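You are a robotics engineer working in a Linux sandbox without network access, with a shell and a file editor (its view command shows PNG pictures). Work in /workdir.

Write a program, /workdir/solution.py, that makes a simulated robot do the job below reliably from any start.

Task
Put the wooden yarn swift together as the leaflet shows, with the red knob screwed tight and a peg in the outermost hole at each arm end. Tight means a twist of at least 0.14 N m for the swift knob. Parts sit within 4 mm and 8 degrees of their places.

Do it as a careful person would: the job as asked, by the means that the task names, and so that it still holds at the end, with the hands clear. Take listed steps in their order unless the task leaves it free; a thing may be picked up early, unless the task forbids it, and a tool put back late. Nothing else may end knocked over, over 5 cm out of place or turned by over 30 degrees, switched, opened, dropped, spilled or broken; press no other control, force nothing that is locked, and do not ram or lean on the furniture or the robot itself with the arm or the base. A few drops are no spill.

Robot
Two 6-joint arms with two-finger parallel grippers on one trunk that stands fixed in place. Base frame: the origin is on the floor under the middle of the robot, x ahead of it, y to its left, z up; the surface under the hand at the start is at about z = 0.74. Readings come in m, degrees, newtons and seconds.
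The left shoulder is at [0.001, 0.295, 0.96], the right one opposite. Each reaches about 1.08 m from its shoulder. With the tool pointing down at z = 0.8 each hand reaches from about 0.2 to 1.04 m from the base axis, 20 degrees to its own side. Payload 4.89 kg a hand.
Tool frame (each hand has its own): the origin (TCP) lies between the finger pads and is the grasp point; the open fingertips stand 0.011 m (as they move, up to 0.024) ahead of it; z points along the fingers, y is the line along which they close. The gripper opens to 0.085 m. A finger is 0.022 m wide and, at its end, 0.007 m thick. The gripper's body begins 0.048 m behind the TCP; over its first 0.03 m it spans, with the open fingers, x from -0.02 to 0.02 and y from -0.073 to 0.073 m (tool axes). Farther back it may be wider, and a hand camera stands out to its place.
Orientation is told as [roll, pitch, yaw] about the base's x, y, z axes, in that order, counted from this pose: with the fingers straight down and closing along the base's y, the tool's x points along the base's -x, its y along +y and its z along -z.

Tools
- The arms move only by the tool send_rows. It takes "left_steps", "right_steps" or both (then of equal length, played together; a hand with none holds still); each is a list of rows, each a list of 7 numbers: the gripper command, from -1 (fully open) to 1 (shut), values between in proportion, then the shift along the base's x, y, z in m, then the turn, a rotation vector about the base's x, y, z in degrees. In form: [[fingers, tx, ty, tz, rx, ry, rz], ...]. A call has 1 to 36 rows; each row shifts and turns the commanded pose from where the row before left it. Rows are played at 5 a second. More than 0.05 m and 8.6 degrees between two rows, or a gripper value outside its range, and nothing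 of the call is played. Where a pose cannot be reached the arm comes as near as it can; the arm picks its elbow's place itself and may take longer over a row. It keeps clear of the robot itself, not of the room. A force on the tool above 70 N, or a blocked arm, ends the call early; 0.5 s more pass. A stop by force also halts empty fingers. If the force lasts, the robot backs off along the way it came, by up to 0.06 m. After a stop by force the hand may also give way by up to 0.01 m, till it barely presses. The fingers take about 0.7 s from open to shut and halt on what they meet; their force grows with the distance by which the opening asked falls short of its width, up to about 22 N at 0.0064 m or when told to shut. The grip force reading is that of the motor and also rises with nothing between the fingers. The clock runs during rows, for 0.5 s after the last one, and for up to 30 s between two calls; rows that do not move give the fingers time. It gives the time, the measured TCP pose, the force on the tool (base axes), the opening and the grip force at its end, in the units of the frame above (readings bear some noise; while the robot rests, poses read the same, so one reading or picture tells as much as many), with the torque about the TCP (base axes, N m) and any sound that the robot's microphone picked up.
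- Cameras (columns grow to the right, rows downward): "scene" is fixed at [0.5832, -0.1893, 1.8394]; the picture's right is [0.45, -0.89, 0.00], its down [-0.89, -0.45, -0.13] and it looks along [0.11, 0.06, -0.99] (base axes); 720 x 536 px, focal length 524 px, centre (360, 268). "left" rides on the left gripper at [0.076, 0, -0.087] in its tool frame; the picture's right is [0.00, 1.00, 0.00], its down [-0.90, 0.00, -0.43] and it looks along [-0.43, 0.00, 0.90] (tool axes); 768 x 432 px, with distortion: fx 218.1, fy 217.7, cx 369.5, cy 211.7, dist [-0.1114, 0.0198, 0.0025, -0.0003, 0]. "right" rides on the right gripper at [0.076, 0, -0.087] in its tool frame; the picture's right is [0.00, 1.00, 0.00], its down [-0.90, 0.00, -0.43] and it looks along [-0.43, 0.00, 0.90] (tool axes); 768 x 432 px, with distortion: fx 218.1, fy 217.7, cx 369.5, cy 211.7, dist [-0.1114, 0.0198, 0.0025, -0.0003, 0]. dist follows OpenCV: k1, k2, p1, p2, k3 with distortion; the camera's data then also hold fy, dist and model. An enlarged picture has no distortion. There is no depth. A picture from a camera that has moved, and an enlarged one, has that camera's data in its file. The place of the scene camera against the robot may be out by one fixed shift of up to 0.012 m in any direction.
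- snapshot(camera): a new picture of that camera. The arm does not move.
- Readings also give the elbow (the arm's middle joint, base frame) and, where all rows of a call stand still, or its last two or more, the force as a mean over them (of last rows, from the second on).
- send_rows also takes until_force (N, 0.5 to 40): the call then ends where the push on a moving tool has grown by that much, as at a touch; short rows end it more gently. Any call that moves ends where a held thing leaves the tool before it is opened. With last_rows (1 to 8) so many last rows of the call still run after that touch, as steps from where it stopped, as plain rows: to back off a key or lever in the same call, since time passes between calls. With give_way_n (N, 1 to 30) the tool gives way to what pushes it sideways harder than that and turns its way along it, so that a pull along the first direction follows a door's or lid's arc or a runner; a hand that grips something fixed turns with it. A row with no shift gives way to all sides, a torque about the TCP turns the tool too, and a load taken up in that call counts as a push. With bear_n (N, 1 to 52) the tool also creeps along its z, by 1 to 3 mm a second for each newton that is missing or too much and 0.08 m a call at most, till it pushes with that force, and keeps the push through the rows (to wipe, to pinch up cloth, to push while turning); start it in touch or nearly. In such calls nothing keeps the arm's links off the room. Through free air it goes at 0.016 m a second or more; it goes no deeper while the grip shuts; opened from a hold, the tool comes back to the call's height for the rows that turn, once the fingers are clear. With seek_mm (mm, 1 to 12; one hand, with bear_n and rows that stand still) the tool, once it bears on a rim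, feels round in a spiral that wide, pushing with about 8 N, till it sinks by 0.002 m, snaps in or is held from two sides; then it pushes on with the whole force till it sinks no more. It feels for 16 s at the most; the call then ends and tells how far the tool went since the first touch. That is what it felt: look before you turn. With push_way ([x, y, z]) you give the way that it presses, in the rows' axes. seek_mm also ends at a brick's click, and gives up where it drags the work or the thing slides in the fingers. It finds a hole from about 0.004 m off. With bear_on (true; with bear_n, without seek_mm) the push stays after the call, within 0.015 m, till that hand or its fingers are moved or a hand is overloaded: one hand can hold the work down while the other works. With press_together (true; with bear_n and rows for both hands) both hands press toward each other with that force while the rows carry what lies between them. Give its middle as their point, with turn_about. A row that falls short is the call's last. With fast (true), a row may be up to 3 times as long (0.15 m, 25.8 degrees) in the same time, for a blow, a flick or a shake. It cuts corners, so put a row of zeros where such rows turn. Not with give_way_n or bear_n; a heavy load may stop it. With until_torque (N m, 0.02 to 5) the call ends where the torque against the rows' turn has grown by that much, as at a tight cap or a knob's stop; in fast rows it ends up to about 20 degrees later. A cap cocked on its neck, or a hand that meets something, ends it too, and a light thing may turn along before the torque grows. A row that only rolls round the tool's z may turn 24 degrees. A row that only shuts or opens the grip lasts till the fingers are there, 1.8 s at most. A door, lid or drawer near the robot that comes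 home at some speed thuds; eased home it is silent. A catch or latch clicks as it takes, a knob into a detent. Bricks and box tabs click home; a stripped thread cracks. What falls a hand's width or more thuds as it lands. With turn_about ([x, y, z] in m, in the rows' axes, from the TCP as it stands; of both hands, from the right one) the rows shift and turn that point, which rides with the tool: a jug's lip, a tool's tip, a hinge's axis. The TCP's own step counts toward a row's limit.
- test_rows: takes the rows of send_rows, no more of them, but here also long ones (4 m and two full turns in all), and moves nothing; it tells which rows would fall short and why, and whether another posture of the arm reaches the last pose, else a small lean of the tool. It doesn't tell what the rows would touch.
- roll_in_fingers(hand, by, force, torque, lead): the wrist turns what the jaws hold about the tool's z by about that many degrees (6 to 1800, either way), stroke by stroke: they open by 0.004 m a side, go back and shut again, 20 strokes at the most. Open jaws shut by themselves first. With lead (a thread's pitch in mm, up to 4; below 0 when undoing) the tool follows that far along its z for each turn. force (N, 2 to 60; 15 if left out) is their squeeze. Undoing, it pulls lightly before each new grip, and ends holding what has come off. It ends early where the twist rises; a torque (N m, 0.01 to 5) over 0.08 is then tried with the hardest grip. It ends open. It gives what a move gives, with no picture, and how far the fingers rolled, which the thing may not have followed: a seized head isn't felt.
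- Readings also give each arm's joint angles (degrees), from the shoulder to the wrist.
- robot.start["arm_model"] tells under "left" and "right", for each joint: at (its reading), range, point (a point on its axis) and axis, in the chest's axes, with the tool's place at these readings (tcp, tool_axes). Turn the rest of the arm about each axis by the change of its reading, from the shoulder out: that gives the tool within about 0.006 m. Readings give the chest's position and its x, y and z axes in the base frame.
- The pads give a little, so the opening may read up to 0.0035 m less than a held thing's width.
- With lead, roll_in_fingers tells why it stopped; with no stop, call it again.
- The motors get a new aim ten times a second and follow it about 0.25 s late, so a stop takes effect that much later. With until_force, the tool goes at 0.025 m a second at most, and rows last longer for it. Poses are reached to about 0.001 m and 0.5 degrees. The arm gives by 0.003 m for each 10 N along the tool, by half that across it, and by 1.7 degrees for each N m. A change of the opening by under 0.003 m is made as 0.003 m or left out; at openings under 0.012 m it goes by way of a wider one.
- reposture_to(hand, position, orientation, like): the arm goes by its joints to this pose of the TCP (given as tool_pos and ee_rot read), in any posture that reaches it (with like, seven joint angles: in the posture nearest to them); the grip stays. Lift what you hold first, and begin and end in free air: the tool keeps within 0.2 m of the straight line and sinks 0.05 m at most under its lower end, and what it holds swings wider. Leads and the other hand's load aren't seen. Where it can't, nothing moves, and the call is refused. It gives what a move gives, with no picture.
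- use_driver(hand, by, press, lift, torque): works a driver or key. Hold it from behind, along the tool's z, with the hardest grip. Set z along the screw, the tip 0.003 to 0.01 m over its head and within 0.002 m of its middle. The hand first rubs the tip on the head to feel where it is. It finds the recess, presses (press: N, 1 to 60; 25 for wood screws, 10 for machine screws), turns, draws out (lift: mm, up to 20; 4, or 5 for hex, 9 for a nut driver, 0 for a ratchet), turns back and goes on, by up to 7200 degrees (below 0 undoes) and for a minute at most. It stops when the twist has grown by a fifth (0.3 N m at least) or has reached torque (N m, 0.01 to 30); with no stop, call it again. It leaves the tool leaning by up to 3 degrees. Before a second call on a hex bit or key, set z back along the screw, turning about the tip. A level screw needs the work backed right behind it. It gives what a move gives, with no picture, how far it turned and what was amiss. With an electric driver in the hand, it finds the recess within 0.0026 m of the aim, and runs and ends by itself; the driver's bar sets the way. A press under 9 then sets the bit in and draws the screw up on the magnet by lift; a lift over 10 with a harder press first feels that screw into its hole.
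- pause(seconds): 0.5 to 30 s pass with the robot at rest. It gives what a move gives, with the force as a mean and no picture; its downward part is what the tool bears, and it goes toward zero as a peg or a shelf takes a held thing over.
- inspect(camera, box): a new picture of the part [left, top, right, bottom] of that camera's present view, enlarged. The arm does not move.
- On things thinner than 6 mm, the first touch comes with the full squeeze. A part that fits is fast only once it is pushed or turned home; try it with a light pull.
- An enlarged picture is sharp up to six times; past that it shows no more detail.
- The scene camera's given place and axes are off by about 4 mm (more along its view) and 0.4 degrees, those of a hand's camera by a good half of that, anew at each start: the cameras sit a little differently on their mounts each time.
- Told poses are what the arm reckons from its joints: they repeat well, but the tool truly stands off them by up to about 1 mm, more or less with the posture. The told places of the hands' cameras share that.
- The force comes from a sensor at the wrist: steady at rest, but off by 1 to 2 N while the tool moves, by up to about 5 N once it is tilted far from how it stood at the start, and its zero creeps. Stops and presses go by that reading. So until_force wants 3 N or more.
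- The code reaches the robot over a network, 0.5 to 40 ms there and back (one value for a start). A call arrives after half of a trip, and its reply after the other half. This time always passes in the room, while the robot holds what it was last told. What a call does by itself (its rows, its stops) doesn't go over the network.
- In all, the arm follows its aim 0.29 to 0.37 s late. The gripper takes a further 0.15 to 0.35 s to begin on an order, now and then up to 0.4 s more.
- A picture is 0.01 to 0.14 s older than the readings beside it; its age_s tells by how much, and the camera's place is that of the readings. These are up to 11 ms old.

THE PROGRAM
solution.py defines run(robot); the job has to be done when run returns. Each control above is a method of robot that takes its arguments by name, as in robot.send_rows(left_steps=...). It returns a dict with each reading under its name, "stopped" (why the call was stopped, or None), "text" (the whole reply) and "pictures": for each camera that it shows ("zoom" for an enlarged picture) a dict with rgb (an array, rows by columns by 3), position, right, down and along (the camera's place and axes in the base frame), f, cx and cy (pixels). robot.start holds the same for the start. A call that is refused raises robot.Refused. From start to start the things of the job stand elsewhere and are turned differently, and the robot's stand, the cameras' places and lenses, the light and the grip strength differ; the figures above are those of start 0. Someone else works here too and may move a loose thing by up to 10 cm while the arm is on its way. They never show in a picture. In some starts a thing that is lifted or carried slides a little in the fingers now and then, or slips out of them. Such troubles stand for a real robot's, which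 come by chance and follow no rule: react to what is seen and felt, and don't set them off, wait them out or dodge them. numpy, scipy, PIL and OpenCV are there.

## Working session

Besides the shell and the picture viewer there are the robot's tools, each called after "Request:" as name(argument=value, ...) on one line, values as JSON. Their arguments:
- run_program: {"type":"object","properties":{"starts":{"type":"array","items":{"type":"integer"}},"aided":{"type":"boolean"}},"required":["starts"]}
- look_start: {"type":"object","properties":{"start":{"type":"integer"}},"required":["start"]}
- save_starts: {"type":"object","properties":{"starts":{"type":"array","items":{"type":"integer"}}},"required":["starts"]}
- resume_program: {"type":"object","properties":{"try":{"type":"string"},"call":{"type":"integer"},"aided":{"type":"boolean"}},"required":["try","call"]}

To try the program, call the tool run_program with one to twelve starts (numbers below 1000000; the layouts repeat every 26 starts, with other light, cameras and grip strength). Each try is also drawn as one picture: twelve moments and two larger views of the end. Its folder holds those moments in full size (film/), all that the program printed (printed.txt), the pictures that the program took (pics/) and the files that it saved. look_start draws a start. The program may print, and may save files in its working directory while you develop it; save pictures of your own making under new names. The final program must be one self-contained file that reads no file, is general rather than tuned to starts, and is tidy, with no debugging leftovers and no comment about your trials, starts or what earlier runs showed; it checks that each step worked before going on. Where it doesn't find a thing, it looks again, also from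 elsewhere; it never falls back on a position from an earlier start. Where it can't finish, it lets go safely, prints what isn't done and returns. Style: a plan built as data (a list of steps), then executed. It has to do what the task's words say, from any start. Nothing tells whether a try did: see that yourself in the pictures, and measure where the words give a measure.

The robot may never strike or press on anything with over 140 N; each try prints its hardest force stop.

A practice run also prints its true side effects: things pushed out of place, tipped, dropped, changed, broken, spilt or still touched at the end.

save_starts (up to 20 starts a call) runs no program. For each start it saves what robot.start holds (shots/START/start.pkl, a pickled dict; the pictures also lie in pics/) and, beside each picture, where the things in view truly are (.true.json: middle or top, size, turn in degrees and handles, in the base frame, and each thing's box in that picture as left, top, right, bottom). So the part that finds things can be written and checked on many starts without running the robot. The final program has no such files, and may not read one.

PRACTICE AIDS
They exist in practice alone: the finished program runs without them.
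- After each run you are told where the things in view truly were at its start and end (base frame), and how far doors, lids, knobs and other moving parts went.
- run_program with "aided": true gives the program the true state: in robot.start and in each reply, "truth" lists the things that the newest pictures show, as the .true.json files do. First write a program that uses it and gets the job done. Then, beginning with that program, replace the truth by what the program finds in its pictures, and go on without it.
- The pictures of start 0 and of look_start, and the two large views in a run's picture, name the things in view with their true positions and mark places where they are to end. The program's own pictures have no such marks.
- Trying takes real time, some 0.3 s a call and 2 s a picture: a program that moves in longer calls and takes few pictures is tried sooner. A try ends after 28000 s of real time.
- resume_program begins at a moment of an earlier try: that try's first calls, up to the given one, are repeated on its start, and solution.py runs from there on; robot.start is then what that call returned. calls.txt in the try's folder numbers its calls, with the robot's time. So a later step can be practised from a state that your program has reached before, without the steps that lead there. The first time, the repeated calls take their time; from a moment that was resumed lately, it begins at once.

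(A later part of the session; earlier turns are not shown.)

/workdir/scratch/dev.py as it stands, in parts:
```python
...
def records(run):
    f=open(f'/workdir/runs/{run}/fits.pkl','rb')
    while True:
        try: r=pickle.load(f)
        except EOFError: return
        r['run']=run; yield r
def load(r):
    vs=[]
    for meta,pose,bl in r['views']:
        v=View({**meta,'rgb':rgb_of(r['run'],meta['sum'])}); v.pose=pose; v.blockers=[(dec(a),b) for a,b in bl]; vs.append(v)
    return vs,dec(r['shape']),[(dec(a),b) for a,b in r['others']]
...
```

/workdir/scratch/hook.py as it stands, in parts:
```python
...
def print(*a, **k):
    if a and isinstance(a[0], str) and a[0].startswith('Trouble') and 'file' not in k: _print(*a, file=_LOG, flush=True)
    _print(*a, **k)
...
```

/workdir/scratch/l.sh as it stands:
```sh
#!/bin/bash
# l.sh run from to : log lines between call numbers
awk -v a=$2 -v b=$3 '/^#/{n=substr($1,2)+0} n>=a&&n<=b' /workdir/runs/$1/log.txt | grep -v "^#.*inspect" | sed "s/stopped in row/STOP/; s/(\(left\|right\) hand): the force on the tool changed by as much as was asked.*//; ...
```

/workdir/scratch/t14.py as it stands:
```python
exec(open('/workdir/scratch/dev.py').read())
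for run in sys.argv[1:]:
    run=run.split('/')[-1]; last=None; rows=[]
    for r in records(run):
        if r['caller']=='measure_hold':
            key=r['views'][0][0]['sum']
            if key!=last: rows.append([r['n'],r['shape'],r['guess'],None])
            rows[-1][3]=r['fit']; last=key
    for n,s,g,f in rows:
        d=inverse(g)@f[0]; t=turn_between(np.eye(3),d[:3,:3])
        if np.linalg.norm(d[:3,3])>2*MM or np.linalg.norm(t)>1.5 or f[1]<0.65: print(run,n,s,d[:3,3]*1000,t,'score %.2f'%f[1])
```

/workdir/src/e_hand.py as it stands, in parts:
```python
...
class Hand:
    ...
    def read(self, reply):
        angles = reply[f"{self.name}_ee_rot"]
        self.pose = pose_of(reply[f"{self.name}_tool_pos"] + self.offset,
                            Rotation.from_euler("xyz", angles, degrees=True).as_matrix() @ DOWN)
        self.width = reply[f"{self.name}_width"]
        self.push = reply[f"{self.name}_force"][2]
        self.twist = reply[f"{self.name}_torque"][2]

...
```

Request:
run_program(starts=[9,7,13,14,15,16,17,18,19,20,21,22])

```text
start 9: the program ran to its end; ended at 986 s after 353 calls; force stops 0; side effects: none; picture: runs/040_start9/film.png
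truly, at the start (base frame, m): 
truly, at the end (base frame, m): swift foot with axle middle [0.802, -0.039, 0.781], turned 45.0 degrees; swift cross foot middle [0.802, -0.039, 0.752], turned 135.0 degrees; swift hub middle [0.802, -0.039, 0.775], turned 9.0 degrees; swift arm middle [0.802, -0.038, 0.798], turned 90.0 degrees; swift arm middle [0.802, -0.039, 0.798], turned 0.0 degrees; yarn peg middle [0.802, -0.228, 0.843], turned -109.0 degrees; yarn peg middle [0.801, 0.151, 0.842], turned -109.0 degrees; yarn peg middle [0.611, -0.04, 0.842], turned -118.0 degrees; yarn peg middle [0.992, -0.038, 0.843], turned -100.0 degrees; brass washer middle [0.802, -0.039, 0.808], turned -75.0 degrees; brass washer middle [0.802, -0.039, 0.787], turned -75.0 degrees; swift knob middle [0.802, -0.039, 0.824], turned 107.0 degrees
   WRENCH 0.19
== end 17 (call 350, t 978.5, real 1890)

start 7: the program ran to its end; ended at 405 s after 184 calls; force stops 0; side effects: swift base is still touched; swift hub is still touched; picture: runs/040_start7/film.png
truly, at the start (base frame, m): 
truly, at the end (base frame, m): 
Trouble: the left hand did not get where it was sent (stopped in row 22 (left hand): the arm was blocked (forearm on something outside); the commanded pose is now the measured one)
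== RECOVER call 60 t 134.3
Trouble: the left hand did not get where it was sent (stopped in row 22 (left hand): the arm was blocked (forearm on something outside); the commanded pose is now the measured one)
== RECOVER call 91 t 202.1
Trouble: the left hand did not get where it was sent (stopped in row 22 (left hand): the arm was blocked (forearm on something outside); the commanded pose is now the measured one)
== RECOVER call 121 t 268.5
Trouble: the left hand did not get where it was sent (stopped in row 24 (left hand): the arm was blocked (forearm on something outside); the commanded pose is now the measured one)
== RECOVER call 153 t 337.6
Trouble: the left hand did not get where it was sent (stopped in row 24 (left hand): the arm was blocked (forearm on something outside); the commanded pose is now the measured one)
FAILED in step 3 call 184: <run_path>.Stuck: one step kept going wrong

start 13: the program ran to its end; ended at 413 s after 197 calls; force stops 0; side effects: none; picture: runs/040_start13/film.png
truly, at the start (base frame, m): 
truly, at the end (base frame, m): swift foot with axle middle [0.716, -0.14, 0.781], turned 45.0 degrees; swift cross foot middle [0.715, -0.14, 0.752], turned 135.0 degrees; swift hub middle [0.716, -0.141, 0.775], turned -99.0 degrees; swift arm middle [0.716, -0.14, 0.798], turned -90.0 degrees; swift arm middle [0.716, -0.14, 0.798], turned -180.0 degrees; yarn peg middle [0.798, -0.442, 0.797], turned -72.0 degrees; yarn peg middle [0.814, -0.489, 0.797], turned -72.0 degrees; yarn peg middle [0.83, -0.537, 0.797], turned -72.0 degrees; yarn peg middle [0.845, -0.584, 0.797], turned -72.0 degrees; brass washer middle [0.776, -0.57, 0.755], turned -72.0 degrees; swift knob middle [0.783, 0.129, 0.753],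 turned 118.0 degrees; peg block middle [0.791, -0.523, 0.751], turned -72.0 degrees; swift leaflet middle [1.118, -0.188, 0.873], turned -85.0 degrees
Trouble: the upper arm is not in its place
== RECOVER call 172 t 360.7
FAILED in step 9 call 197: <run_path>.Stuck: the upper arm is nowhere to be seen

start 14: the program ran to its end; ended at 927 s after 324 calls; force stops 0; side effects: none; picture: runs/040_start14/film.png
truly, at the start (base frame, m): 
truly, at the end (base frame, m): swift foot with axle middle [0.707, 0.088, 0.781], turned -137.0 degrees; swift cross foot middle [0.707, 0.088, 0.752], turned 134.0 degrees; swift hub middle [0.708, 0.088, 0.775], turned 3.0 degrees; swift arm middle [0.708, 0.088, 0.798], turned -89.0 degrees; swift arm middle [0.708, 0.088, 0.798], turned 0.0 degrees; yarn peg middle [0.898, 0.088, 0.843], turned 0.0 degrees; yarn peg middle [0.706, 0.277, 0.843], turned 8.0 degrees; yarn peg middle [0.709, -0.102, 0.842], turned -40.0 degrees; yarn peg middle [0.518, 0.088, 0.843], turned 10.0 degrees; brass washer middle [0.708, 0.088, 0.787], turned -66.0 degrees; brass washer middle [0.707, 0.088, 0.808], turned -68.0 degrees; swift knob middle [0.707, 0.088, 0.824], turned -14.0 degrees
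   WRENCH 0.25
== end 17 (call 321, t 919.6, real 1977)

start 15: the program ran to its end; ended at 961 s after 364 calls; force stops 0; side effects: none; picture: runs/040_start15/film.png
truly, at the start (base frame, m): 
truly, at the end (base frame, m): swift foot with axle middle [0.785, -0.072, 0.781], turned 105.0 degrees; swift cross foot middle [0.785, -0.072, 0.752], turned 16.0 degrees; swift hub middle [0.785, -0.072, 0.775], turned -29.0 degrees; swift arm middle [0.785, -0.072, 0.798], turned -29.0 degrees; swift arm middle [0.785, -0.072, 0.798], turned 61.0 degrees; yarn peg middle [0.952, -0.165, 0.842], turned -31.0 degrees; yarn peg middle [0.877, 0.094, 0.843], turned -9.0 degrees; yarn peg middle [0.694, -0.239, 0.842], turned -70.0 degrees; yarn peg middle [0.62, 0.02, 0.842], turned 1.0 degrees; brass washer middle [0.786, -0.073, 0.787], turned -74.0 degrees; brass washer middle [0.785, -0.072, 0.808], turned -65.0 degrees; swift knob middle [0.785, -0.072, 0.824], turned -136.0 degrees
Trouble: the pin foot slipped out of the fingers
== RECOVER call 58 t 127.5
Trouble: the cross foot slipped out of the fingers
== RECOVER call 98 t 204.7
   WRENCH 0.19
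== end 17 (call 361, t 954.4, real 2049)

start 16: the program ran to its end; ended at 888 s after 316 calls; force stops 0; side effects: none; picture: runs/040_start16/film.png
truly, at the start (base frame, m): 
truly, at the end (base frame, m): swift foot with axle middle [0.764, -0.087, 0.781], turned 95.0 degrees; swift cross foot middle [0.764, -0.087, 0.752], turned 6.0 degrees; swift hub middle [0.763, -0.087, 0.775], turned 32.0 degrees; swift arm middle [0.764, -0.087, 0.798], turned -39.0 degrees; swift arm middle [0.764, -0.088, 0.798], turned 51.0 degrees; yarn peg middle [0.911, -0.208, 0.842], turned -149.0 degrees; yarn peg middle [0.617, 0.033, 0.843], turned -103.0 degrees; yarn peg middle [0.644, -0.234, 0.843], turned -101.0 degrees; yarn peg middle [0.884, 0.059, 0.842], turned -108.0 degrees; brass washer middle [0.763, -0.087, 0.808], turned -76.0 degrees; brass washer middle [0.764, -0.087, 0.787], turned -75.0 degrees; swift knob middle [0.764, -0.087, 0.824], turned -57.0 degrees
Trouble: the spacer slipped out of the fingers
== RECOVER call 48 t 101.2
   WRENCH 0.19
== end 17 (call 313, t 880.9, real 1868)

start 17: the program ran to its end; ended at 965 s after 341 calls; force stops 0; side effects: none; picture: runs/040_start17/film.png
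truly, at the start (base frame, m): 
truly, at the end (base frame, m): swift foot with axle middle [0.744, -0.094, 0.781], turned 112.0 degrees; swift cross foot middle [0.744, -0.094, 0.752], turned -157.0 degrees; swift hub middle [0.745, -0.093, 0.775], turned -117.0 degrees; swift arm middle [0.744, -0.094, 0.798], turned 157.0 degrees; swift arm middle [0.744, -0.094, 0.798], turned 67.0 degrees; yarn peg middle [0.919, -0.168, 0.842], turned -37.0 degrees; yarn peg middle [0.819, 0.081, 0.842], turned -16.0 degrees; yarn peg middle [0.669, -0.269, 0.842], turned -80.0 degrees; yarn peg middle [0.569, -0.02, 0.842], turned 12.0 degrees; brass washer middle [0.744, -0.094, 0.787], turned -77.0 degrees; brass washer middle [0.744, -0.094, 0.808], turned -82.0 degrees; swift knob middle [0.744, -0.094, 0.824], turned 152.0 degrees; peg block middle [0.779, -0.604, 0.751], turned -106.0 degrees
   WRENCH 0.19
== end 17 (call 338, t 957.7, real 2044)

start 18: the program ran to its end; ended at 899 s after 320 calls; force stops 0; side effects: none; picture: runs/040_start18/film.png
truly, at the start (base frame, m): 
truly, at the end (base frame, m): swift foot with axle middle [0.777, -0.018, 0.781], turned -53.0 degrees; swift cross foot middle [0.777, -0.018, 0.752], turned -142.0 degrees; swift hub middle [0.777, -0.018, 0.775], turned 68.0 degrees; swift arm middle [0.776, -0.018, 0.798], turned 172.0 degrees; swift arm middle [0.776, -0.018, 0.798], turned 83.0 degrees; yarn peg middle [0.964, -0.043, 0.843], turned -8.0 degrees; yarn peg middle [0.801, 0.17, 0.843], turned -8.0 degrees; yarn peg middle [0.751, -0.207, 0.842], turned -68.0 degrees; yarn peg middle [0.587, 0.007, 0.842], turned -7.0 degrees; brass washer middle [0.776, -0.017, 0.787], turned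 -73.0 degrees; brass washer middle [0.776, -0.018, 0.808], turned -74.0 degrees; swift knob middle [0.777, -0.018, 0.824], turned -110.0 degrees
   WRENCH 0.25
== end 17 (call 317, t 891.5, real 1823)

start 19: the program ran to its end; ended at 964 s after 362 calls; force stops 0; side effects: none; picture: runs/040_start19/film.png
truly, at the start (base frame, m): 
truly, at the end (base frame, m): swift foot with axle middle [0.743, -0.082, 0.781], turned 134.0 degrees; swift cross foot middle [0.743, -0.082, 0.752], turned -136.0 degrees; swift hub middle [0.743, -0.082, 0.775], turned -19.0 degrees; swift arm middle [0.743, -0.082, 0.798], turned -1.0 degrees; swift arm middle [0.743, -0.082, 0.798], turned 89.0 degrees; yarn peg middle [0.933, -0.084, 0.842], turned -31.0 degrees; yarn peg middle [0.74, -0.272, 0.842], turned -91.0 degrees; yarn peg middle [0.745, 0.108, 0.842], turned -10.0 degrees; yarn peg middle [0.553, -0.08, 0.843], turned -10.0 degrees; brass washer middle [0.742, -0.082, 0.787], turned -76.0 degrees; brass washer middle [0.743, -0.082, 0.808], turned -76.0 degrees; swift knob middle [0.743, -0.082, 0.824], turned 13.0 degrees
Trouble: the pin foot slipped out of the fingers
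== RECOVER call 78 t 167.3
   WRENCH 0.20
== end 17 (call 359, t 957.8, real 1970)

start 20: the program ran to its end; ended at 851 s after 306 calls; force stops 0; side effects: none; picture: runs/040_start20/film.png
truly, at the start (base frame, m): 
truly, at the end (base frame, m): swift foot with axle middle [0.788, -0.035, 0.781], turned 133.0 degrees; swift cross foot middle [0.788, -0.034, 0.752], turned -136.0 degrees; swift hub middle [0.787, -0.034, 0.775], turned -105.0 degrees; swift arm middle [0.788, -0.035, 0.798], turned 179.0 degrees; swift arm middle [0.788, -0.035, 0.798], turned 89.0 degrees; yarn peg middle [0.978, -0.038, 0.842], turned -41.0 degrees; yarn peg middle [0.79, 0.155, 0.843], turned -11.0 degrees; yarn peg middle [0.786, -0.225, 0.842], turned -39.0 degrees; yarn peg middle [0.598, -0.032, 0.843], turned -11.0 degrees; brass washer middle [0.787, -0.035, 0.787], turned -76.0 degrees; brass washer middle [0.788, -0.035, 0.808], turned -76.0 degrees; swift knob middle [0.788, -0.035, 0.824], turned 0.0 degrees
   WRENCH 0.24
== end 17 (call 303, t 843.4, real 1840)

start 21: the program ran to its end; ended at 860 s after 314 calls; force stops 0; side effects: none; picture: runs/040_start21/film.png
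truly, at the start (base frame, m): 
truly, at the end (base frame, m): swift foot with axle middle [0.785, -0.033, 0.781], turned 119.0 degrees; swift cross foot middle [0.785, -0.033, 0.752], turned -150.0 degrees; swift hub middle [0.785, -0.033, 0.775], turned -117.0 degrees; swift arm middle [0.785, -0.033, 0.798], turned 165.0 degrees; swift arm middle [0.785, -0.033, 0.798], turned 75.0 degrees; yarn peg middle [0.969, -0.083, 0.843], turned -15.0 degrees; yarn peg middle [0.834, 0.151, 0.843], turned -5.0 degrees; yarn peg middle [0.736, -0.216, 0.842], turned -70.0 degrees; yarn peg middle [0.602, 0.017, 0.843], turned -6.0 degrees; brass washer middle [0.784, -0.033, 0.787], turned -72.0 degrees; brass washer middle [0.785, -0.033, 0.808], turned -72.0 degrees; swift knob middle [0.785, -0.033, 0.824], turned 65.0 degrees
   WRENCH 0.20
== end 17 (call 311, t 853.2, real 1819)

start 22: the program ran to its end; ended at 827 s after 301 calls; force stops 0; side effects: none; picture: runs/040_start22/film.png
truly, at the start (base frame, m): 
truly, at the end (base frame, m): swift foot with axle middle [0.743, -0.102, 0.781], turned -83.0 degrees; swift cross foot middle [0.743, -0.102, 0.752], turned -173.0 degrees; swift hub middle [0.743, -0.102, 0.775], turned 125.0 degrees; swift arm middle [0.744, -0.102, 0.798], turned -38.0 degrees; swift arm middle [0.743, -0.102, 0.798], turned 52.0 degrees; yarn peg middle [0.86, 0.048, 0.843], turned -19.0 degrees; yarn peg middle [0.627, -0.252, 0.842], turned -77.0 degrees; yarn peg middle [0.594, 0.015, 0.842], turned 2.0 degrees; yarn peg middle [0.893, -0.219, 0.842], turned -28.0 degrees; brass washer middle [0.743, -0.102, 0.787], turned -73.0 degrees; brass washer middle [0.743, -0.102, 0.808],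 turned -73.0 degrees; swift knob middle [0.743, -0.102, 0.824], turned 51.0 degrees
   WRENCH 0.23
== end 17 (call 298, t 820.2, real 1776)
```

```bash
cd /workdir; scratch/l.sh 040_start7 38 62 220; ls runs/040_start7/film
```

```text
 fit47 UPPER_ARM #28 [710.3 -390.1 739.7] yaw 90.7 sl 0.0 d[-0.2 -0.4 -0.3] score 0.88 hole:1.00 notch:0.64 side:1.00
 fit48 UPPER_ARM #28 [710.2 -390.1 740.2] yaw 90.7 sl 0.0 d[0.6 -0.4 -4.8] score 0.83 hole:0.96 notch:0.55 side:1.00
 fit49 UPPER_ARM #28 [710.4 -390.1 738.9] yaw 90.7 sl 0.0 d[-0.9 0.4 3.9] score 0.88 hole:1.00 notch:0.64 side:1.00
 fit50 UPPER_ARM #30 [708.7 -390. 739.4] yaw 90.8 sl 0.0 d[0.7 -0.3 -0.6] score 0.94 hole:0.83 notch:1.00 side:1.00
 fit51 UPPER_ARM #30 [708.4 -390. 739.9] yaw 90.8 sl 0.0 d[2.9 -0.3 -5.1] score 0.90 hole:0.71 notch:1.00 side:1.00
 fit52 UPPER_ARM #30 [708.9 -390. 739. ] yaw 90.8 sl 0.0 d[-2.4 0.4 4. ] score 0.96 hole:0.88 notch:1.00 side:1.00
 fit53 UPPER_ARM #32 [709.9 -389.8 738.3] yaw 90.7 sl 0.0 d[0.3 -1.8 -1.7] score 0.94 hole:1.00 notch:0.91 side:0.91
 fit54 UPPER_ARM #32 [709.9 -389.5 738.8] yaw 90.7 sl 0.0 d[-0.5 -4.8 -6.2] score 0.93 hole:0.96 notch:0.91 side:0.91
 fit55 UPPER_ARM #32 [709.5 -391.1 736.6] yaw 90.7 sl 0.0 d[-0.1 1.1 1.6] score 1.00 hole:1.00 notch:1.00 side:1.00
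 fit56 UPPER_ARM #34 [711. -390.1 739.8] yaw 90.8 sl 0.0 d[-0.3 -0.4 -0.2] score 0.85 hole:0.88 notch:1.00 side:0.69
 fit57 UPPER_ARM #34 [711. -390. 739.9] yaw 90.8 sl 0.0 d[0.6 -3.6 -5.1] score 0.86 hole:0.92 notch:1.00 side:0.68
 fit58 UPPER_ARM #34 [711. -390.2 739.7] yaw 90.8 sl 0.0 d[-1.1 2.8 4.7] score 0.87 hole:0.92 notch:1.00 side:0.69
 fit59 UPPER_ARM #36 [709.6 -387.5 739.1] yaw 90.5 sl 0.0 d[-0.9 0.4 -0.9] score 1.00 hole:1.00 notch:1.00 side:1.00
 fit60 UPPER_ARM #36 [709.9 -387.7 739.7] yaw 90.6 sl 0.0 d[-3.9 1.9 -5.3] score 1.00 hole:1.00 notch:1.00 side:1.00
 fit61 UPPER_ARM #36 [709.3 -387.4 738.8] yaw 90.5 sl 0.0 d[2.3 -1.1 3.8] score 1.00 hole:1.00 notch:1.00 side:1.00
 fit62 UPPER_ARM #38 [709.2 -388.8 738.1] yaw 90.5 sl 0.0 d[-1.2 0. -1.9] score 0.96 hole:1.00 notch:0.87 side:1.00
 fit63 UPPER_ARM #38 [709.6 -388.8 738.6] yaw 90.5 sl 0.0 d[-5. -0.1 -6.4] score 0.98 hole:1.00 notch:0.93 side:1.00
 fit64 UPPER_ARM #38 [708.8 -388.8 737.6] yaw 90.5 sl 0.0 d[1.7 0.1 2.6] score 0.96 hole:1.00 notch:0.87 side:1.00
 CALIB [0.7 -0.8 -1.7] [-0.15, -0.09, 0.06] bar [709.5 -389.2 740.5] yaw 90.7 sl 0.0 [0.84, 0.95, 0.87, 0.86, 1.0, 0.98]
== 2 gather the parts (call 38, t 75.8, real 134)
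 GRIP 0.1s ('left', 'cross foot', 'cost', 0.0, (1.5), 'open', 50, '[877.8 49.7 766. ] yaw 87.5 sl 0.0')
== 3 make room (call 38, t 75.8, real 134)
 GRIP 0.0s ('left', 'lower arm', 'cost', 0.0, (0.3), 'open', 44, '[621.4 44.9 766.7] yaw 90.5 sl 0.0')
#39 t84.9 r 20r d[-334.2 -322.3 247.5] -> [498.9 -679.8 1050. ] [0.1, 0.1, 0.1] w85.3 F[0.0, 0.2, 0.0] T[-0.02, 0.02, -0.01] e102.1
#40 t89.4 l 17r d[121.4 -475.1 -238.3] -> [621.5 46.5 813.4] [-0.1, -0.2, -89.2] w60.3 F[-0.2, 0.1, 0.3] T[-0.03, -0.02, 0.0] e91.9
 fit65 LOWER_ARM #41 [618.6 80.6 740.2] yaw 90.4 sl 0.0 d[-0.4 -0.3 0.2] score 0.90 hole:1.00 lip:0.59 notch:1.00 side:1.00
#42 t91.4 l 6r d[-2.6 -0.9 -10.9] -> [619.1 45.2 802.7] [-0.1, -0.2, -89.2] w44.4 F[-0.5, 0.2, 0.6] T[-0.02, -0.06, 0.01] e92.4
#43 t94.2 l 11r d[0. 0. -35.2] uf5 -> [619. 44.9 768. ] [-0.1, -0.2, -89.2] w44.4 F[-0.1, 0.4, 0.6] T[-0.06, -0.03, 0.0] e93.3
#44 t96.1 l 1r d[0. 0. 0.] -> [618.9 44.9 768. ] [-0.1, -0.2, -89.5] w29.9 F[-0.2, 0.4, 0.4] T[-0.06, -0.01, 0.06] e93.3
#45 t97.5 l 4r d[0. 0. 15.] -> [618.6 44.9 782.4] [0.0, 0.0, -89.6] w29.9 F[-0.1, 0.4, -0.8] T[-0.09, -0.01, -0.01] e92.9
#46 t103.2 l 23r d[249. 235. 20.5] -> [867.7 280.9 803.2] [0.2, -0.2, -20.1] w29.9 F[0.2, 0.3, -0.4] T[-0.06, -0.04, 0.01] e58.6
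 fit66 LOWER_ARM #47 [834.5 293.2 775.3] yaw -20.2 sl 0.4 d[-0.4 0.5 0.2] score 0.82 hole:0.83 lip:0.50 notch:1.00 side:0.95
 fit67 LOWER_ARM #47 [834.6 293.2 775.1] yaw -20.2 sl 0.4 d[0.1 -0. -0.2] score 0.82 hole:0.83 lip:0.50 notch:1.00 side:0.95
 HOLD True [35.5 0.3 27.2] [0.1 0.6 0.1]
#48 t104.6 l 3r d[0.1 -0.3 0.4] -> [868.8 279.7 803.5] [0.2, -0.2, -20.1] w29.9 F[0.0, 0.3, -0.8] T[-0.05, -0.04, 0.0] e58.3
#49 t106.6 l 7r d[0. 0. -27.] uf4.0 -> [868.6 279.7 776. ] [0.2, -0.3, -19.6] w29.9 F[0.0, 0.3, -0.5] T[-0.05, -0.05, 0.0] e59.2
#50 t109.0 l 9r d[0. 0. -12.] uf4.0 -> [868.8 280.1 768.1] [0.1, -0.3, -19.6] w29.9 F[-0.5, 0.2, 1.0] T[-0.08, -0.11, 0.02] STOP 9 
#51 t110.2 l 1r d[0. 0. 0.] -> [868.7 280.1 768. ] [0.1, -0.3, -19.6] w44.4 F[0.1, 0.2, 0.4] T[-0.02, 0.0, 0.0] e59.3
#52 t112.3 l 7r d[0. 0. 45.] -> [868.4 279.9 813.3] [0.1, -0.3, -19.6] w44.4 F[-0.2, 0.1, 0.3] T[-0.02, -0.03, -0.02] e58.0
 fit68 LOWER_ARM #53 [835.5 292. 740.4] yaw -19.7 sl 0.0 d[-0.5 -0.1 0.4] score 0.86 hole:1.00 lip:0.45 notch:1.00 side:1.00
 GRIP 0.1s ('left', 'spacer', 'cost', 4.6, (4.8), 'open', 56, '[1055. 62.8 764.2] yaw -30.0 sl 55.0')
 GRIP 0.1s ('left', 'spacer', 'cost', 4.6, (4.8), 'open', 56, '[1055. 62.8 764.2] yaw -30.0 sl 55.0')
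#54 t120.8 l 34r d[186.2 -217.3 -3. ] -> [1053.9 64.2 810.1] [-0.6, 54.9, 149.5] w72.5 F[-1.2, 0.4, -0.9] T[-0.15, -0.24, -0.02] e26.1
 fit69 SPACER #55 [1061.3 56.8 740.6] yaw 0.0 sl 0.0 d[-0.3 0.3 0.6] score 0.82 body:0.85 hole:0.79
#56 t122.8 l 6r d[-5.3 -0.1 -10. ] -> [1049. 64.3 800.3] [-0.6, 54.9, 149.5] w55.1 F[-1.1, 0.6, -1.2] T[-0.2, -0.26, -0.04] e28.3
#57 t125.6 l 11r d[0. 0. -35.2] uf5 -> [1048.7 64.3 764.6] [-0.6, 54.9, 149.5] w55.1 F[-0.5, 0.3, -0.7] T[-0.14, -0.18, -0.03] e25.1
#58 t127.4 l 1r d[0. 0. 0.] -> [1048.7 64.4 764.7] [-0.6, 54.9, 149.5] w41.2 F[-0.6, 0.1, -0.7] T[-0.13, -0.18, -0.01] e25.1
#59 t128.9 l 4r d[0. 0. 15.] -> [1048.8 64.4 779.9] [-0.6, 54.9, 149.5] w41.2 F[-0.6, 0.8, -1.6] T[-0.22, -0.25, -0.12] e26.7
#60 t134.3 l 23r d[-163. -300.4 19.6] -> [887.2 -237.3 821.6] [0.1, 55.0, 129.9] w41.2 F[-0.5, 0.1, -0.9] T[-0.15, -0.18, -0.02] STOP 22 (left hand): the arm was blocked (forearm on something outside); the commanded pose
Trouble: the left hand did not get where it was sent (STOP 22 (left hand): the arm was blocked (forearm on something outside); the commanded pose is now the measured one)
== RECOVER call 60 t 134.3
#61 t136.7 l 9r d[0. 0. 41.4] -> [887. -237.3 861. ] [0.2, 54.9, 130.0] w41.2 F[-0.9, 0.3, -1.3] T[-0.2, -0.25, -0.01] e27.7
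 TEXT the left forearm leant on something, up to 7 N | stops so far: 1
#62 t141.8 l 20r d[161.4 301.4 -63.3] -> [1047.6 64.4 797.5] [0.3, 54.9, 150.4] w41.2 F[-1.0, 0.4, -1.3] T[-0.17, -0.26, -0.03] e28.8
 TEXT stops so far: 1
00_0s.png
01_18s.png
02_53s.png
03_73s.png
04_98s.png
05_127s.png
06_151s.png
07_202s.png
08_239s.png
09_286s.png
10_363s.png
11_405s.png
```

View /workdir/runs/040_start7/film.png

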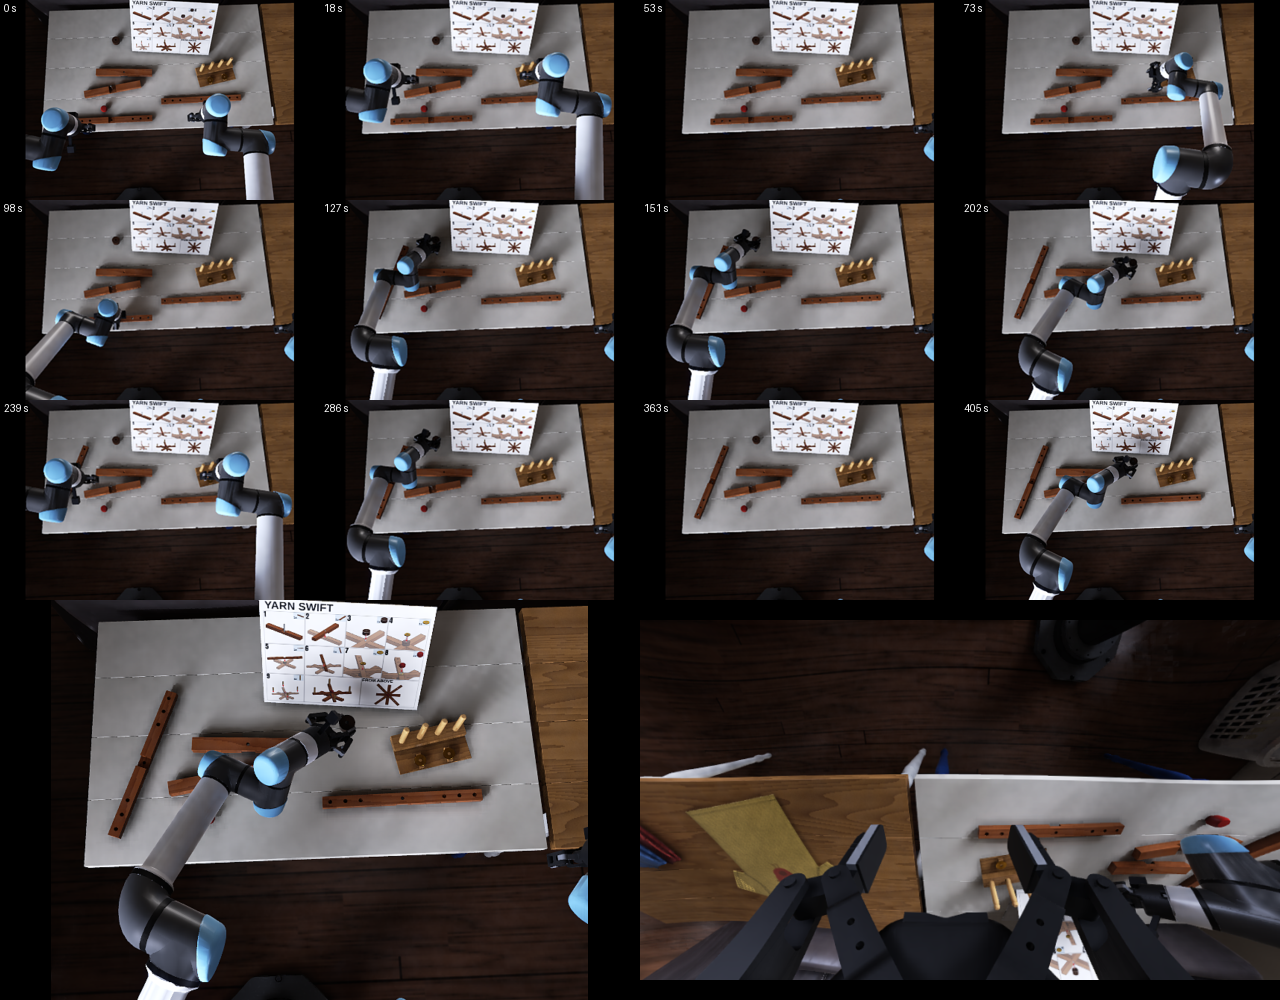

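```bash
cd /workdir; scratch/l.sh 040_start13 160 180 220
```

```text
#160 t339.9 r 7r d[0.7 -45.2 0.1] -> [751.3 -139.6 864.2] [0.0, 0.0, 0.3] w29.9 F[0.1, 0.8, -1.5] T[-0.13, -0.03, 0.0] e74.6
#161 t341.7 r 6r d[0.8 -0.5 -18.5] -> [752.2 -139.6 846. ] [0.0, 0.0, 0.3] w29.9 F[1.1, -0.1, -2.0] T[0.01, 0.11, -0.01] e75.3
#162 t343.6 r 6r d[-0.1 -0.5 -0.3] -> [752.2 -140.5 845.9] [0.0, 0.0, 0.3] w29.9 F[1.1, -0.2, -1.1] T[0.01, 0.11, 0.0] e75.3
#163 t345.4 r 6r d[-0.1 0.3 -0.2] -> [752.3 -140.2 845.5] [0.0, 0.0, 0.3] w29.9 F[0.5, -0.4, -1.6] T[0.03, 0.04, -0.01] e75.3
#164 t347.6 r 8r d[0. 0. -8.8] uf4.0 -> [752.5 -140.2 837.1] [0.0, 0.0, 0.3] w29.9 F[0.5, -0.3, -1.6] T[0.04, 0.04, 0.0] e75.6
#165 t348.9 r 3r d[0. 0. -7.3] uf4.0 -> [752.4 -139.7 829.7] [0.0, 0.0, 0.3] w29.9 F[0.9, 0.4, -1.5] T[-0.06, 0.06, 0.01] e75.9
#166 t350.7 r 14r d[0. 0. -16.] uf4.0 -> [752.4 -139.8 826.6] [0.0, 0.1, 0.3] w29.9 F[0.7, 0.1, 0.4] T[-0.05, 0.12, 0.01] STOP 6 
#167 t351.9 r 11r d[0. 0. -13.2] uf4.0 -> [752.5 -139.8 826.6] [0.0, 0.1, 0.3] w29.9 F[1.2, 0.1, 0.1] T[-0.03, 0.17, 0.01] STOP 3 
 LOWER left 10.2 of 25 UPPER_ARM
#168 t355.9 r 3r d[0. 0. 0.] {'bear_n': 3.4, 'push_way': [0, 0, -1], 'seek_mm': 4} -> [752.2 -139.8 815.6] [0.1, -0.1, 0.3] w29.9 F[0.4, 0.2, -0.4] T[-0.02, 0.09, 0.0] STOP 3 (right hand): it sank and bears again, or is 
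#169 t357.2 r 2r d[0. 0. -2.2] uf4.0 -> [752.3 -139.8 815.5] [0.0, 0.0, 0.3] w29.9 F[1.2, 0.1, -0.5] T[-0.01, 0.08, 0.0] STOP 2 
 LOWER left -0.9 of 25 UPPER_ARM
#170 t358.6 r 1r d[0. 0. 0.] -> [752.3 -139.9 815.5] [0.1, 0.0, 0.3] w44.3 F[0.6, -0.1, 0.0] T[0.01, 0.07, 0.0] e76.5
#171 t360.7 r 7r d[0. 0. 45.] -> [752. -139.8 860.3] [0.0, -0.1, 0.3] w44.3 F[0.4, 0.3, -0.9] T[-0.04, 0.04, -0.04] e74.6
 fit120 GROUP #172 [716.4 -140.4 739.8] yaw 45.2 sl 0.0 d[0.5 -0.1 -0.2] score 0.81 lip:0.95 notch:0.59 pin:0.96 side:0.72
 fit121 GROUP #172 [716.4 -140.3 740. ] yaw 45.2 sl 0.0 d[0. 0. -0.] score 0.81 lip:0.91 notch:0.53 side:1.00
 fit122 GROUP #172 [716. -140.4 740.3] yaw 45.1 sl 0.0 d[0. -0. 0.3] score 0.88 pin:0.91 side:0.86
 fit123 PIN #172 [716.2 -140.4 740. ] yaw 45.1 sl 0.0 d[0.2 0. -0. ] score 0.95 pin:0.95
 fit124 UPPER_ARM #172 [716.4 -140.2 792.1] yaw 0.2 sl 0.0 d[0.2 0.1 3.1] score 0.88 hole:0.93 side:0.82
 fit125 UPPER_ARM #172 [716.4 -140.2 792. ] yaw 0.2 sl 0.0 d[0.2 0.1 -2. ] score 0.88 hole:0.93 side:0.82
 fit126 UPPER_ARM #172 [716.4 -140.2 792. ] yaw 0.2 sl 0.0 d[0.2 0.1 -7. ] score 0.88 hole:0.93 side:0.82
Trouble: the upper arm is not in its place
== RECOVER call 172 t 360.7
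#173 t363.4 l 1r d[0. 0. 0.] -> [499.5 519. 1051. ] [0.1, 0.1, -0.2] w65.5 F[0.2, -0.2, 0.0] T[0.0, 0.02, -0.01] e110.0
#174 t364.7 r 1r d[0. 0. 0.] -> [752.1 -139.8 860.3] [0.0, -0.1, 0.3] w54.4 F[0.6, 0.4, -0.7] T[-0.05, 0.08, -0.03] e74.6
#175 t369.0 r 18r d[-252.3 -540.2 189.9] -> [499.7 -679.8 1050.7] [0.1, -0.3, 0.3] w54.4 F[1.0, 0.1, -0.7] T[-0.02, 0.15, -0.02] e102.1
#176 t372.9 l 14r d[220. -379.7 46.3] -> [719.6 139.2 1096.6] [0.0, -10.0, -0.2] w85.3 F[0.0, 0.4, -0.2] T[-0.08, 0.02, 0.0] e69.9
#177 t376.5 r 12r d[219.5 280. 46.5] -> [719.6 -399.8 1097.1] [0.0, -10.3, -0.1] w85.3 F[0.7, 0.2, -1.2] T[-0.03, 0.06, 0.0] e81.9
#178 snapshot left 
#179 snapshot right 
 fit127 GROUP #178 [715.3 -139.6 739.9] yaw 45.1 sl 0.0 d[0.5 2. -0.1] score 0.79 body:0.66 end:0.90 lip:0.71 pin:0.74 side:0.81 sockets:0.93
 fit128 GROUP #178 [715.3 -139. 740. ] yaw 45.0 sl 0.0 d[-0. 2. -0.] score 0.81 end:0.73 lip:0.83 side:0.77 sockets:0.91
 fit129 GROUP #178 [715.2 -140. 740. ] yaw 45.2 sl 0.0 d[-0.1 1. -0. ] score 0.79 body:0.62 end:0.96 pin:0.73 side:0.86
 fit130 RACK #179 [790.6 -523.6 739.9] yaw 18.2 sl 0.0 d[0.1 -0.6 -0.1] score 0.76 end:0.99 lip:0.07 notch:1.00 side:0.97
 fit131 RACK #180 [791.9 -522.7 739.4] yaw 18.2 sl 0.0 d[0.2 -0.5 -0.6] score 0.94 end:0.94 lip:0.91 notch:0.99 side:0.92
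 VERIFY rack 0.88
 fit132 LOWER_ARM #178 [711.7 -129.4 739.8] yaw 3.8 sl 0.0 d[-0.8 0.1 -0.2] score 0.23 end:0.14 side:0.26 sockets:0.29
 fit133 UPPER_ARM #178 [711.7 -129.4 739.7] yaw 3.8 sl 0.0 d[-0.8 0.1 -0.3] score 0.24 end:0.17 side:0.26 sockets:0.29
```

```bash
cd /workdir; for s in 15 16 19; do echo "--- $s"; grep -B5 "^Trouble: .*slipped" runs/040_start$s/log.txt | grep -v inspect | cut -c1-230; grep -A40 "^Trouble: .*slipped" runs/040_start$s/log.txt | grep "fit.*\(PIN_FOOT\|SPACER\|CROSS\)" | head -0; done; python - <<'E'
import pickle,numpy as np
np.set_printoptions(precision=3,suppress=True)
s=pickle.load(open('/workdir/runs/040_start7/start.pkl','rb'))
m=s['arm_model']['left']
for k in m: print(k,np.array(m[k]))
E
```

```text
--- 15
#54 t119.5 send r 6r d[ -2.1   3.6 -10.1]  -> [ 875.2 -246.2  801.7] [0.1, -0.2, -40.2] w50.4 F[-0.1, -0.1, 0.0] T[0.01, -0.01, 0.0]   e54.5
#55 t122.1 send r 10r d[  0.   0. -35.] {'until_force': 5} -> [ 874.8 -246.2  766.8] [0.0, -0.2, -40.2] w50.1 F[-0.3, 0.5, 0.2] T[-0.06, -0.05, 0.02]   e55.5
#56 t124.1 send r 1r d[0. 0. 0.]  -> [ 874.8 -246.2  766.9] [0.0, -0.3, -40.2] w36.0 F[0.1, 0.2, 0.0] T[-0.18, -0.19, 0.0]   e55.6
#57 t125.5 send r 4r d[ 0.  0. 15.]  -> [ 874.7 -246.4  781.2] [0.0, -0.3, -40.2] w36.0 F[0.1, -0.1, -2.2] T[-0.03, -0.04, 0.0]   e55.3
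#58 t127.5 send r 11r d[-80.6 140.1  20.2]  -> [ 806.  -126.1  805.9] [0.1, -0.5, -70.2] w0.0 F[0.4, -0.3, -0.2] T[0.04, 0.05, -0.02] stopped in row 8 (right hand): the held thing left the tool; the commanded pose is now the measu
Trouble: the pin foot slipped out of the fingers
--
#94 t196.0 send l 6r d[-1.3 -0.6 -0.9]  -> [904.3 189.8 800.5] [0.1, 0.1, 80.4] w50.1 F[-0.2, -0.1, -1.7] T[0.03, -0.01, -0.01]   e39.1
#95 t198.6 send l 10r d[  0.    0.  -34.2] {'until_force': 5} -> [904.8 189.6 766.9] [0.1, 0.1, 80.4] w50.1 F[-0.6, 0.2, -0.9] T[-0.02, -0.08, 0.01]   e40.2
#96 t200.0 send l 1r d[0. 0. 0.]  -> [904.8 189.6 766.9] [0.1, 0.1, 80.4] w36.0 F[-1.0, 0.3, -0.6] T[-0.04, -0.08, -0.01]   e40.3
#97 t201.4 send l 4r d[ 0.  0. 15.]  -> [904.8 189.9 781.2] [0.1, 0.0, 80.4] w36.0 F[0.1, 0.2, -2.2] T[0.03, 0.0, 0.0]   e39.9
#98 t204.7 send l 36r d[-141.2 -313.7   82.9]  -> [898.9 176.6 865.4] [0.1, 0.1, 70.1] w0.0 F[-0.3, 0.3, -1.5] T[-0.04, -0.04, 0.01] stopped in row 6 (left hand): the held thing left the tool; the commanded pose is now the measure
Trouble: the cross foot slipped out of the fingers
--- 16
   fit62 SPACER #46 [ 876.8 -216.5  775.1] yaw 0.2 sl 0.7 d[-0.4  0.5  0.7] score 0.95 body:0.91 hole:1.00
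   fit63 SPACER #46 [ 877.5 -216.5  774.5] yaw 0.2 sl 0.1 d[ 0.7 -0.  -0.7] score 0.96 body:0.92 hole:1.00
   HOLD True [-0.3  0.5 26.7] [ 0. -0.  0.]
#47 t99.3 send r 3r d[-0.3 -0.5  0. ]  -> [ 877.  -217.2  801.7] [0.1, 0.1, 0.2] w42.0 F[0.0, -0.4, -0.2] T[0.04, 0.0, 0.03]   e51.4
#48 t101.2 send r 7r d[  0.   0. -27.] {'until_force': 4.0} -> [ 876.8 -217.9  785.7] [0.3, 0.1, 0.3] w0.0 F[-1.4, -0.8, 4.4] T[-0.07, 0.08, 0.02] stopped in row 7 (right hand): the held thing left the tool; the commanded pose is 
Trouble: the spacer slipped out of the fingers
--- 19
#74 t158.9 send r 6r d[-0.1 -0.5 -0. ]  -> [ 898.5 -189.   802.2] [0.1, 0.5, 22.2] w50.5 F[-0.2, 0.6, 0.1] T[-0.09, -0.03, 0.01]   e40.6
#75 t161.7 send r 11r d[  0.    0.  -35.2] {'until_force': 5} -> [ 898.8 -188.9  766.8] [0.1, 0.5, 22.2] w50.5 F[0.1, 0.4, 0.1] T[-0.05, 0.01, 0.0]   e41.7
#76 t163.8 send r 1r d[0. 0. 0.]  -> [ 898.9 -188.7  766.8] [0.1, 0.4, 22.2] w35.9 F[0.5, 0.5, 0.1] T[0.07, -0.19, 0.0]   e41.9
#77 t165.2 send r 4r d[ 0.  0. 15.]  -> [ 899.2 -188.9  781.4] [0.1, 0.4, 22.2] w35.9 F[-0.4, -0.2, -2.4] T[0.05, -0.12, -0.01]   e41.3
#78 t167.3 send r 13r d[-131.2   81.6   19.8]  -> [ 806.3 -131.5  795.8] [0.1, 0.3, -24.9] w0.0 F[0.8, -0.1, 0.4] T[-0.05, 0.08, 0.02] stopped in row 8 (right hand): the held thing left the tool; the commanded pose is now the meas
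Trouble: the pin foot slipped out of the fingers
at [ 13.7    6.33   0.   100.61 106.97  89.98  13.72]
range [[-170.  170.]
 [ -95.  112.]
 [   0.    0.]
 [   2.  164.]
 [ -66.  273.]
 [-170.  170.]
 [-175.  175.]]
point [[0.06  0.42  0.   ]
 [0.027 0.286 0.   ]
 [0.027 0.286 0.   ]
 [0.104 0.402 0.422]
 [0.468 0.313 0.308]
 [0.438 0.19  0.308]
 [0.535 0.166 0.208]]
axis [[ 0.     0.    -1.   ]
 [ 0.237  0.972  0.   ]
 [ 0.     0.     0.   ]
 [ 0.237  0.972  0.   ]
 [-0.237 -0.972  0.   ]
 [ 0.972 -0.237  0.001]
 [-0.     0.001  1.   ]]
slides [False False False False False False False]
tcp [0.535 0.166 0.066]
tool_axes [[-1.    -0.    -0.   ]
 [-0.     1.    -0.001]
 [ 0.    -0.001 -1.   ]]
```

```bash
cd /workdir; cat > scratch/t15.py <<'E'
exec(open('/workdir/scratch/dev.py').read())
from collections import defaultdict
D=defaultdict(list); S=defaultdict(list)
for run in sys.argv[1:]:
    run=run.split('/')[-1]; groups=defaultdict(list)
    for r in records(run):
        if r['caller']=='<genexpr>' and r['prior'] is not None: groups[r['views'][0][0]['sum']].append(r)
        elif r['caller'] in ('look_at','sight_pin','sight_hole','fit_body'): S[r['caller'],r['shape'] if isinstance(r['shape'],str) else 'G'].append((r['fit'][1],run,r['n']))
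    for g in groups.values():
        r=max(g,key=lambda r:r['fit'][1]); D[r['shape']].append(((r['fit'][0]-r['prior'])[2,3]*1000,r['fit'][1]))
for k,v in D.items():
    v=np.array(v); print(k,len(v),'proud',np.percentile(v[:,0],[0,10,50,90,100]),'score',np.percentile(v[:,1],[0,10,50,100]))
for k,v in S.items():
    v.sort(); print(k,len(v),[(round(a,2),b[-7:],c) for a,b,c in v[:4]],'med %.2f'%v[len(v)//2][0])
E
python scratch/t15.py runs/039_start* runs/040_start*; python scratch/t14.py runs/040_start*
```

```text
CROSS_FOOT 22 proud [0.12 0.2  0.42 0.71 0.85] score [0.6  0.68 0.79 1.  ]
SPACER 22 proud [-0.6  -0.14  0.23  0.83  1.  ] score [0.63 0.68 0.83 0.96]
WASHER 43 proud [-1.07 -0.69  0.05  0.68  1.09] score [0.55 0.7  0.87 1.  ]
LOWER_ARM 22 proud [-0.22  0.46  1.01  1.44  1.8 ] score [0.68 0.72 0.76 0.89]
UPPER_ARM 22 proud [0.37 0.58 1.37 2.18 3.1 ] score [0.67 0.7  0.82 0.97]
KNOB 21 proud [-1.02  0.46  0.75  1.25  1.41] score [0.64 0.85 0.93 0.99]
PEG 84 proud [-2.46 -0.04  0.4   0.88  1.89] score [0.92 0.95 0.98 1.  ]
('look_at', 'CROSS_FOOT') 51 [(0.5, 'start15', 62), (0.54, 'start15', 61), (0.79, '_start0', 53), (0.8, 'start18', 62)] med 0.92
('look_at', 'LOWER_ARM') 52 [(0.79, 'start17', 103), (0.86, '_start7', 68), (0.87, 'start14', 65), (0.87, 'start14', 100)] med 0.98
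('look_at', 'PIN_FOOT') 48 [(0.68, 'start13', 69), (0.77, 'start21', 70), (0.81, '_start7', 89), (0.81, '_start5', 65)] med 0.90
('fit_body', 'G') 573 [(0.41, '_start5', 142), (0.45, '_start9', 159), (0.49, '_start2', 106), (0.55, 'start19', 146)] med 0.80
('sight_pin', 'PIN') 304 [(0.0, '_start0', 142), (0.0, '_start1', 144), (0.0, 'start10', 142), (0.0, 'start11', 140)] med 0.88
('look_at', 'SPACER') 42 [(0.03, '_start7', 56), (0.07, '_start7', 73), (0.82, '_start7', 69), (0.83, '_start7', 96)] med 0.93
('look_at', 'WASHER') 43 [(0.88, 'start15', 176), (0.88, 'start21', 91), (0.89, 'start15', 142), (0.89, 'start18', 125)] med 0.93
('look_at', 'UPPER_ARM') 24 [(0.96, '_start7', 133), (0.96, 'start15', 162), (0.98, 'start10', 103), (0.98, 'start12', 113)] med 1.00
('look_at', 'KNOB') 47 [(0.0, 'start12', 141), (0.86, '_start6', 137), (0.87, 'start12', 150), (0.88, 'start12', 65)] med 0.93
('look_at', 'PEG') 84 [(0.88, '_start9', 204), (0.88, 'start10', 166), (0.88, 'start10', 154), (0.89, '_start0', 162)] med 0.95
('sight_hole', 'G') 194 [(0.4, 'start10', 162), (0.46, '_start2', 162), (0.5, '_start3', 161), (0.58, '_start3', 182)] med 0.94
040_start14 111 UPPER_ARM [-0.94  0.18  0.  ] [-0.11 -1.84 -0.16] score 0.69
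040_start15 177 WASHER [ 0.82  0.26 -1.58] [0.02 3.34 0.  ] score 0.75
040_start15 221 PEG [ 1.4   0.01 -1.52] [-0.2  0.1  0. ] score 0.93
040_start16 91 CROSS_FOOT [ 0.34 -0.11 -3.21] [ 0.1  -3.24  0.03] score 0.81
040_start16 120 LOWER_ARM [-0.72  0.52 -2.29] [-0.28 -1.68  0.03] score 0.91
040_start16 180 PEG [-1.21  1.06  0.  ] [-0. -0. -0.] score 0.63
040_start17 74 CROSS_FOOT [-0.87  0.16  0.  ] [-0.2   1.88  0.29] score 0.83
040_start19 70 LOWER_ARM [ 0.58  0.17 -4.07] [-0.08 -3.2  -0.08] score 0.80
040_start19 134 LOWER_ARM [-0.62  0.11 -3.15] [-0.1  -1.16  0.  ] score 0.77
040_start19 194 PEG [ 1.35  0.27 -2.13] [ 0.33 -3.1   0.  ] score 0.77
040_start7 70 SPACER [1.3 0.2 0. ] [ 0.  0. -0.] score 0.64
040_start9 86 LOWER_ARM [2.22 0.38 0.  ] [-0.31 -1.6   0.23] score 0.93
```

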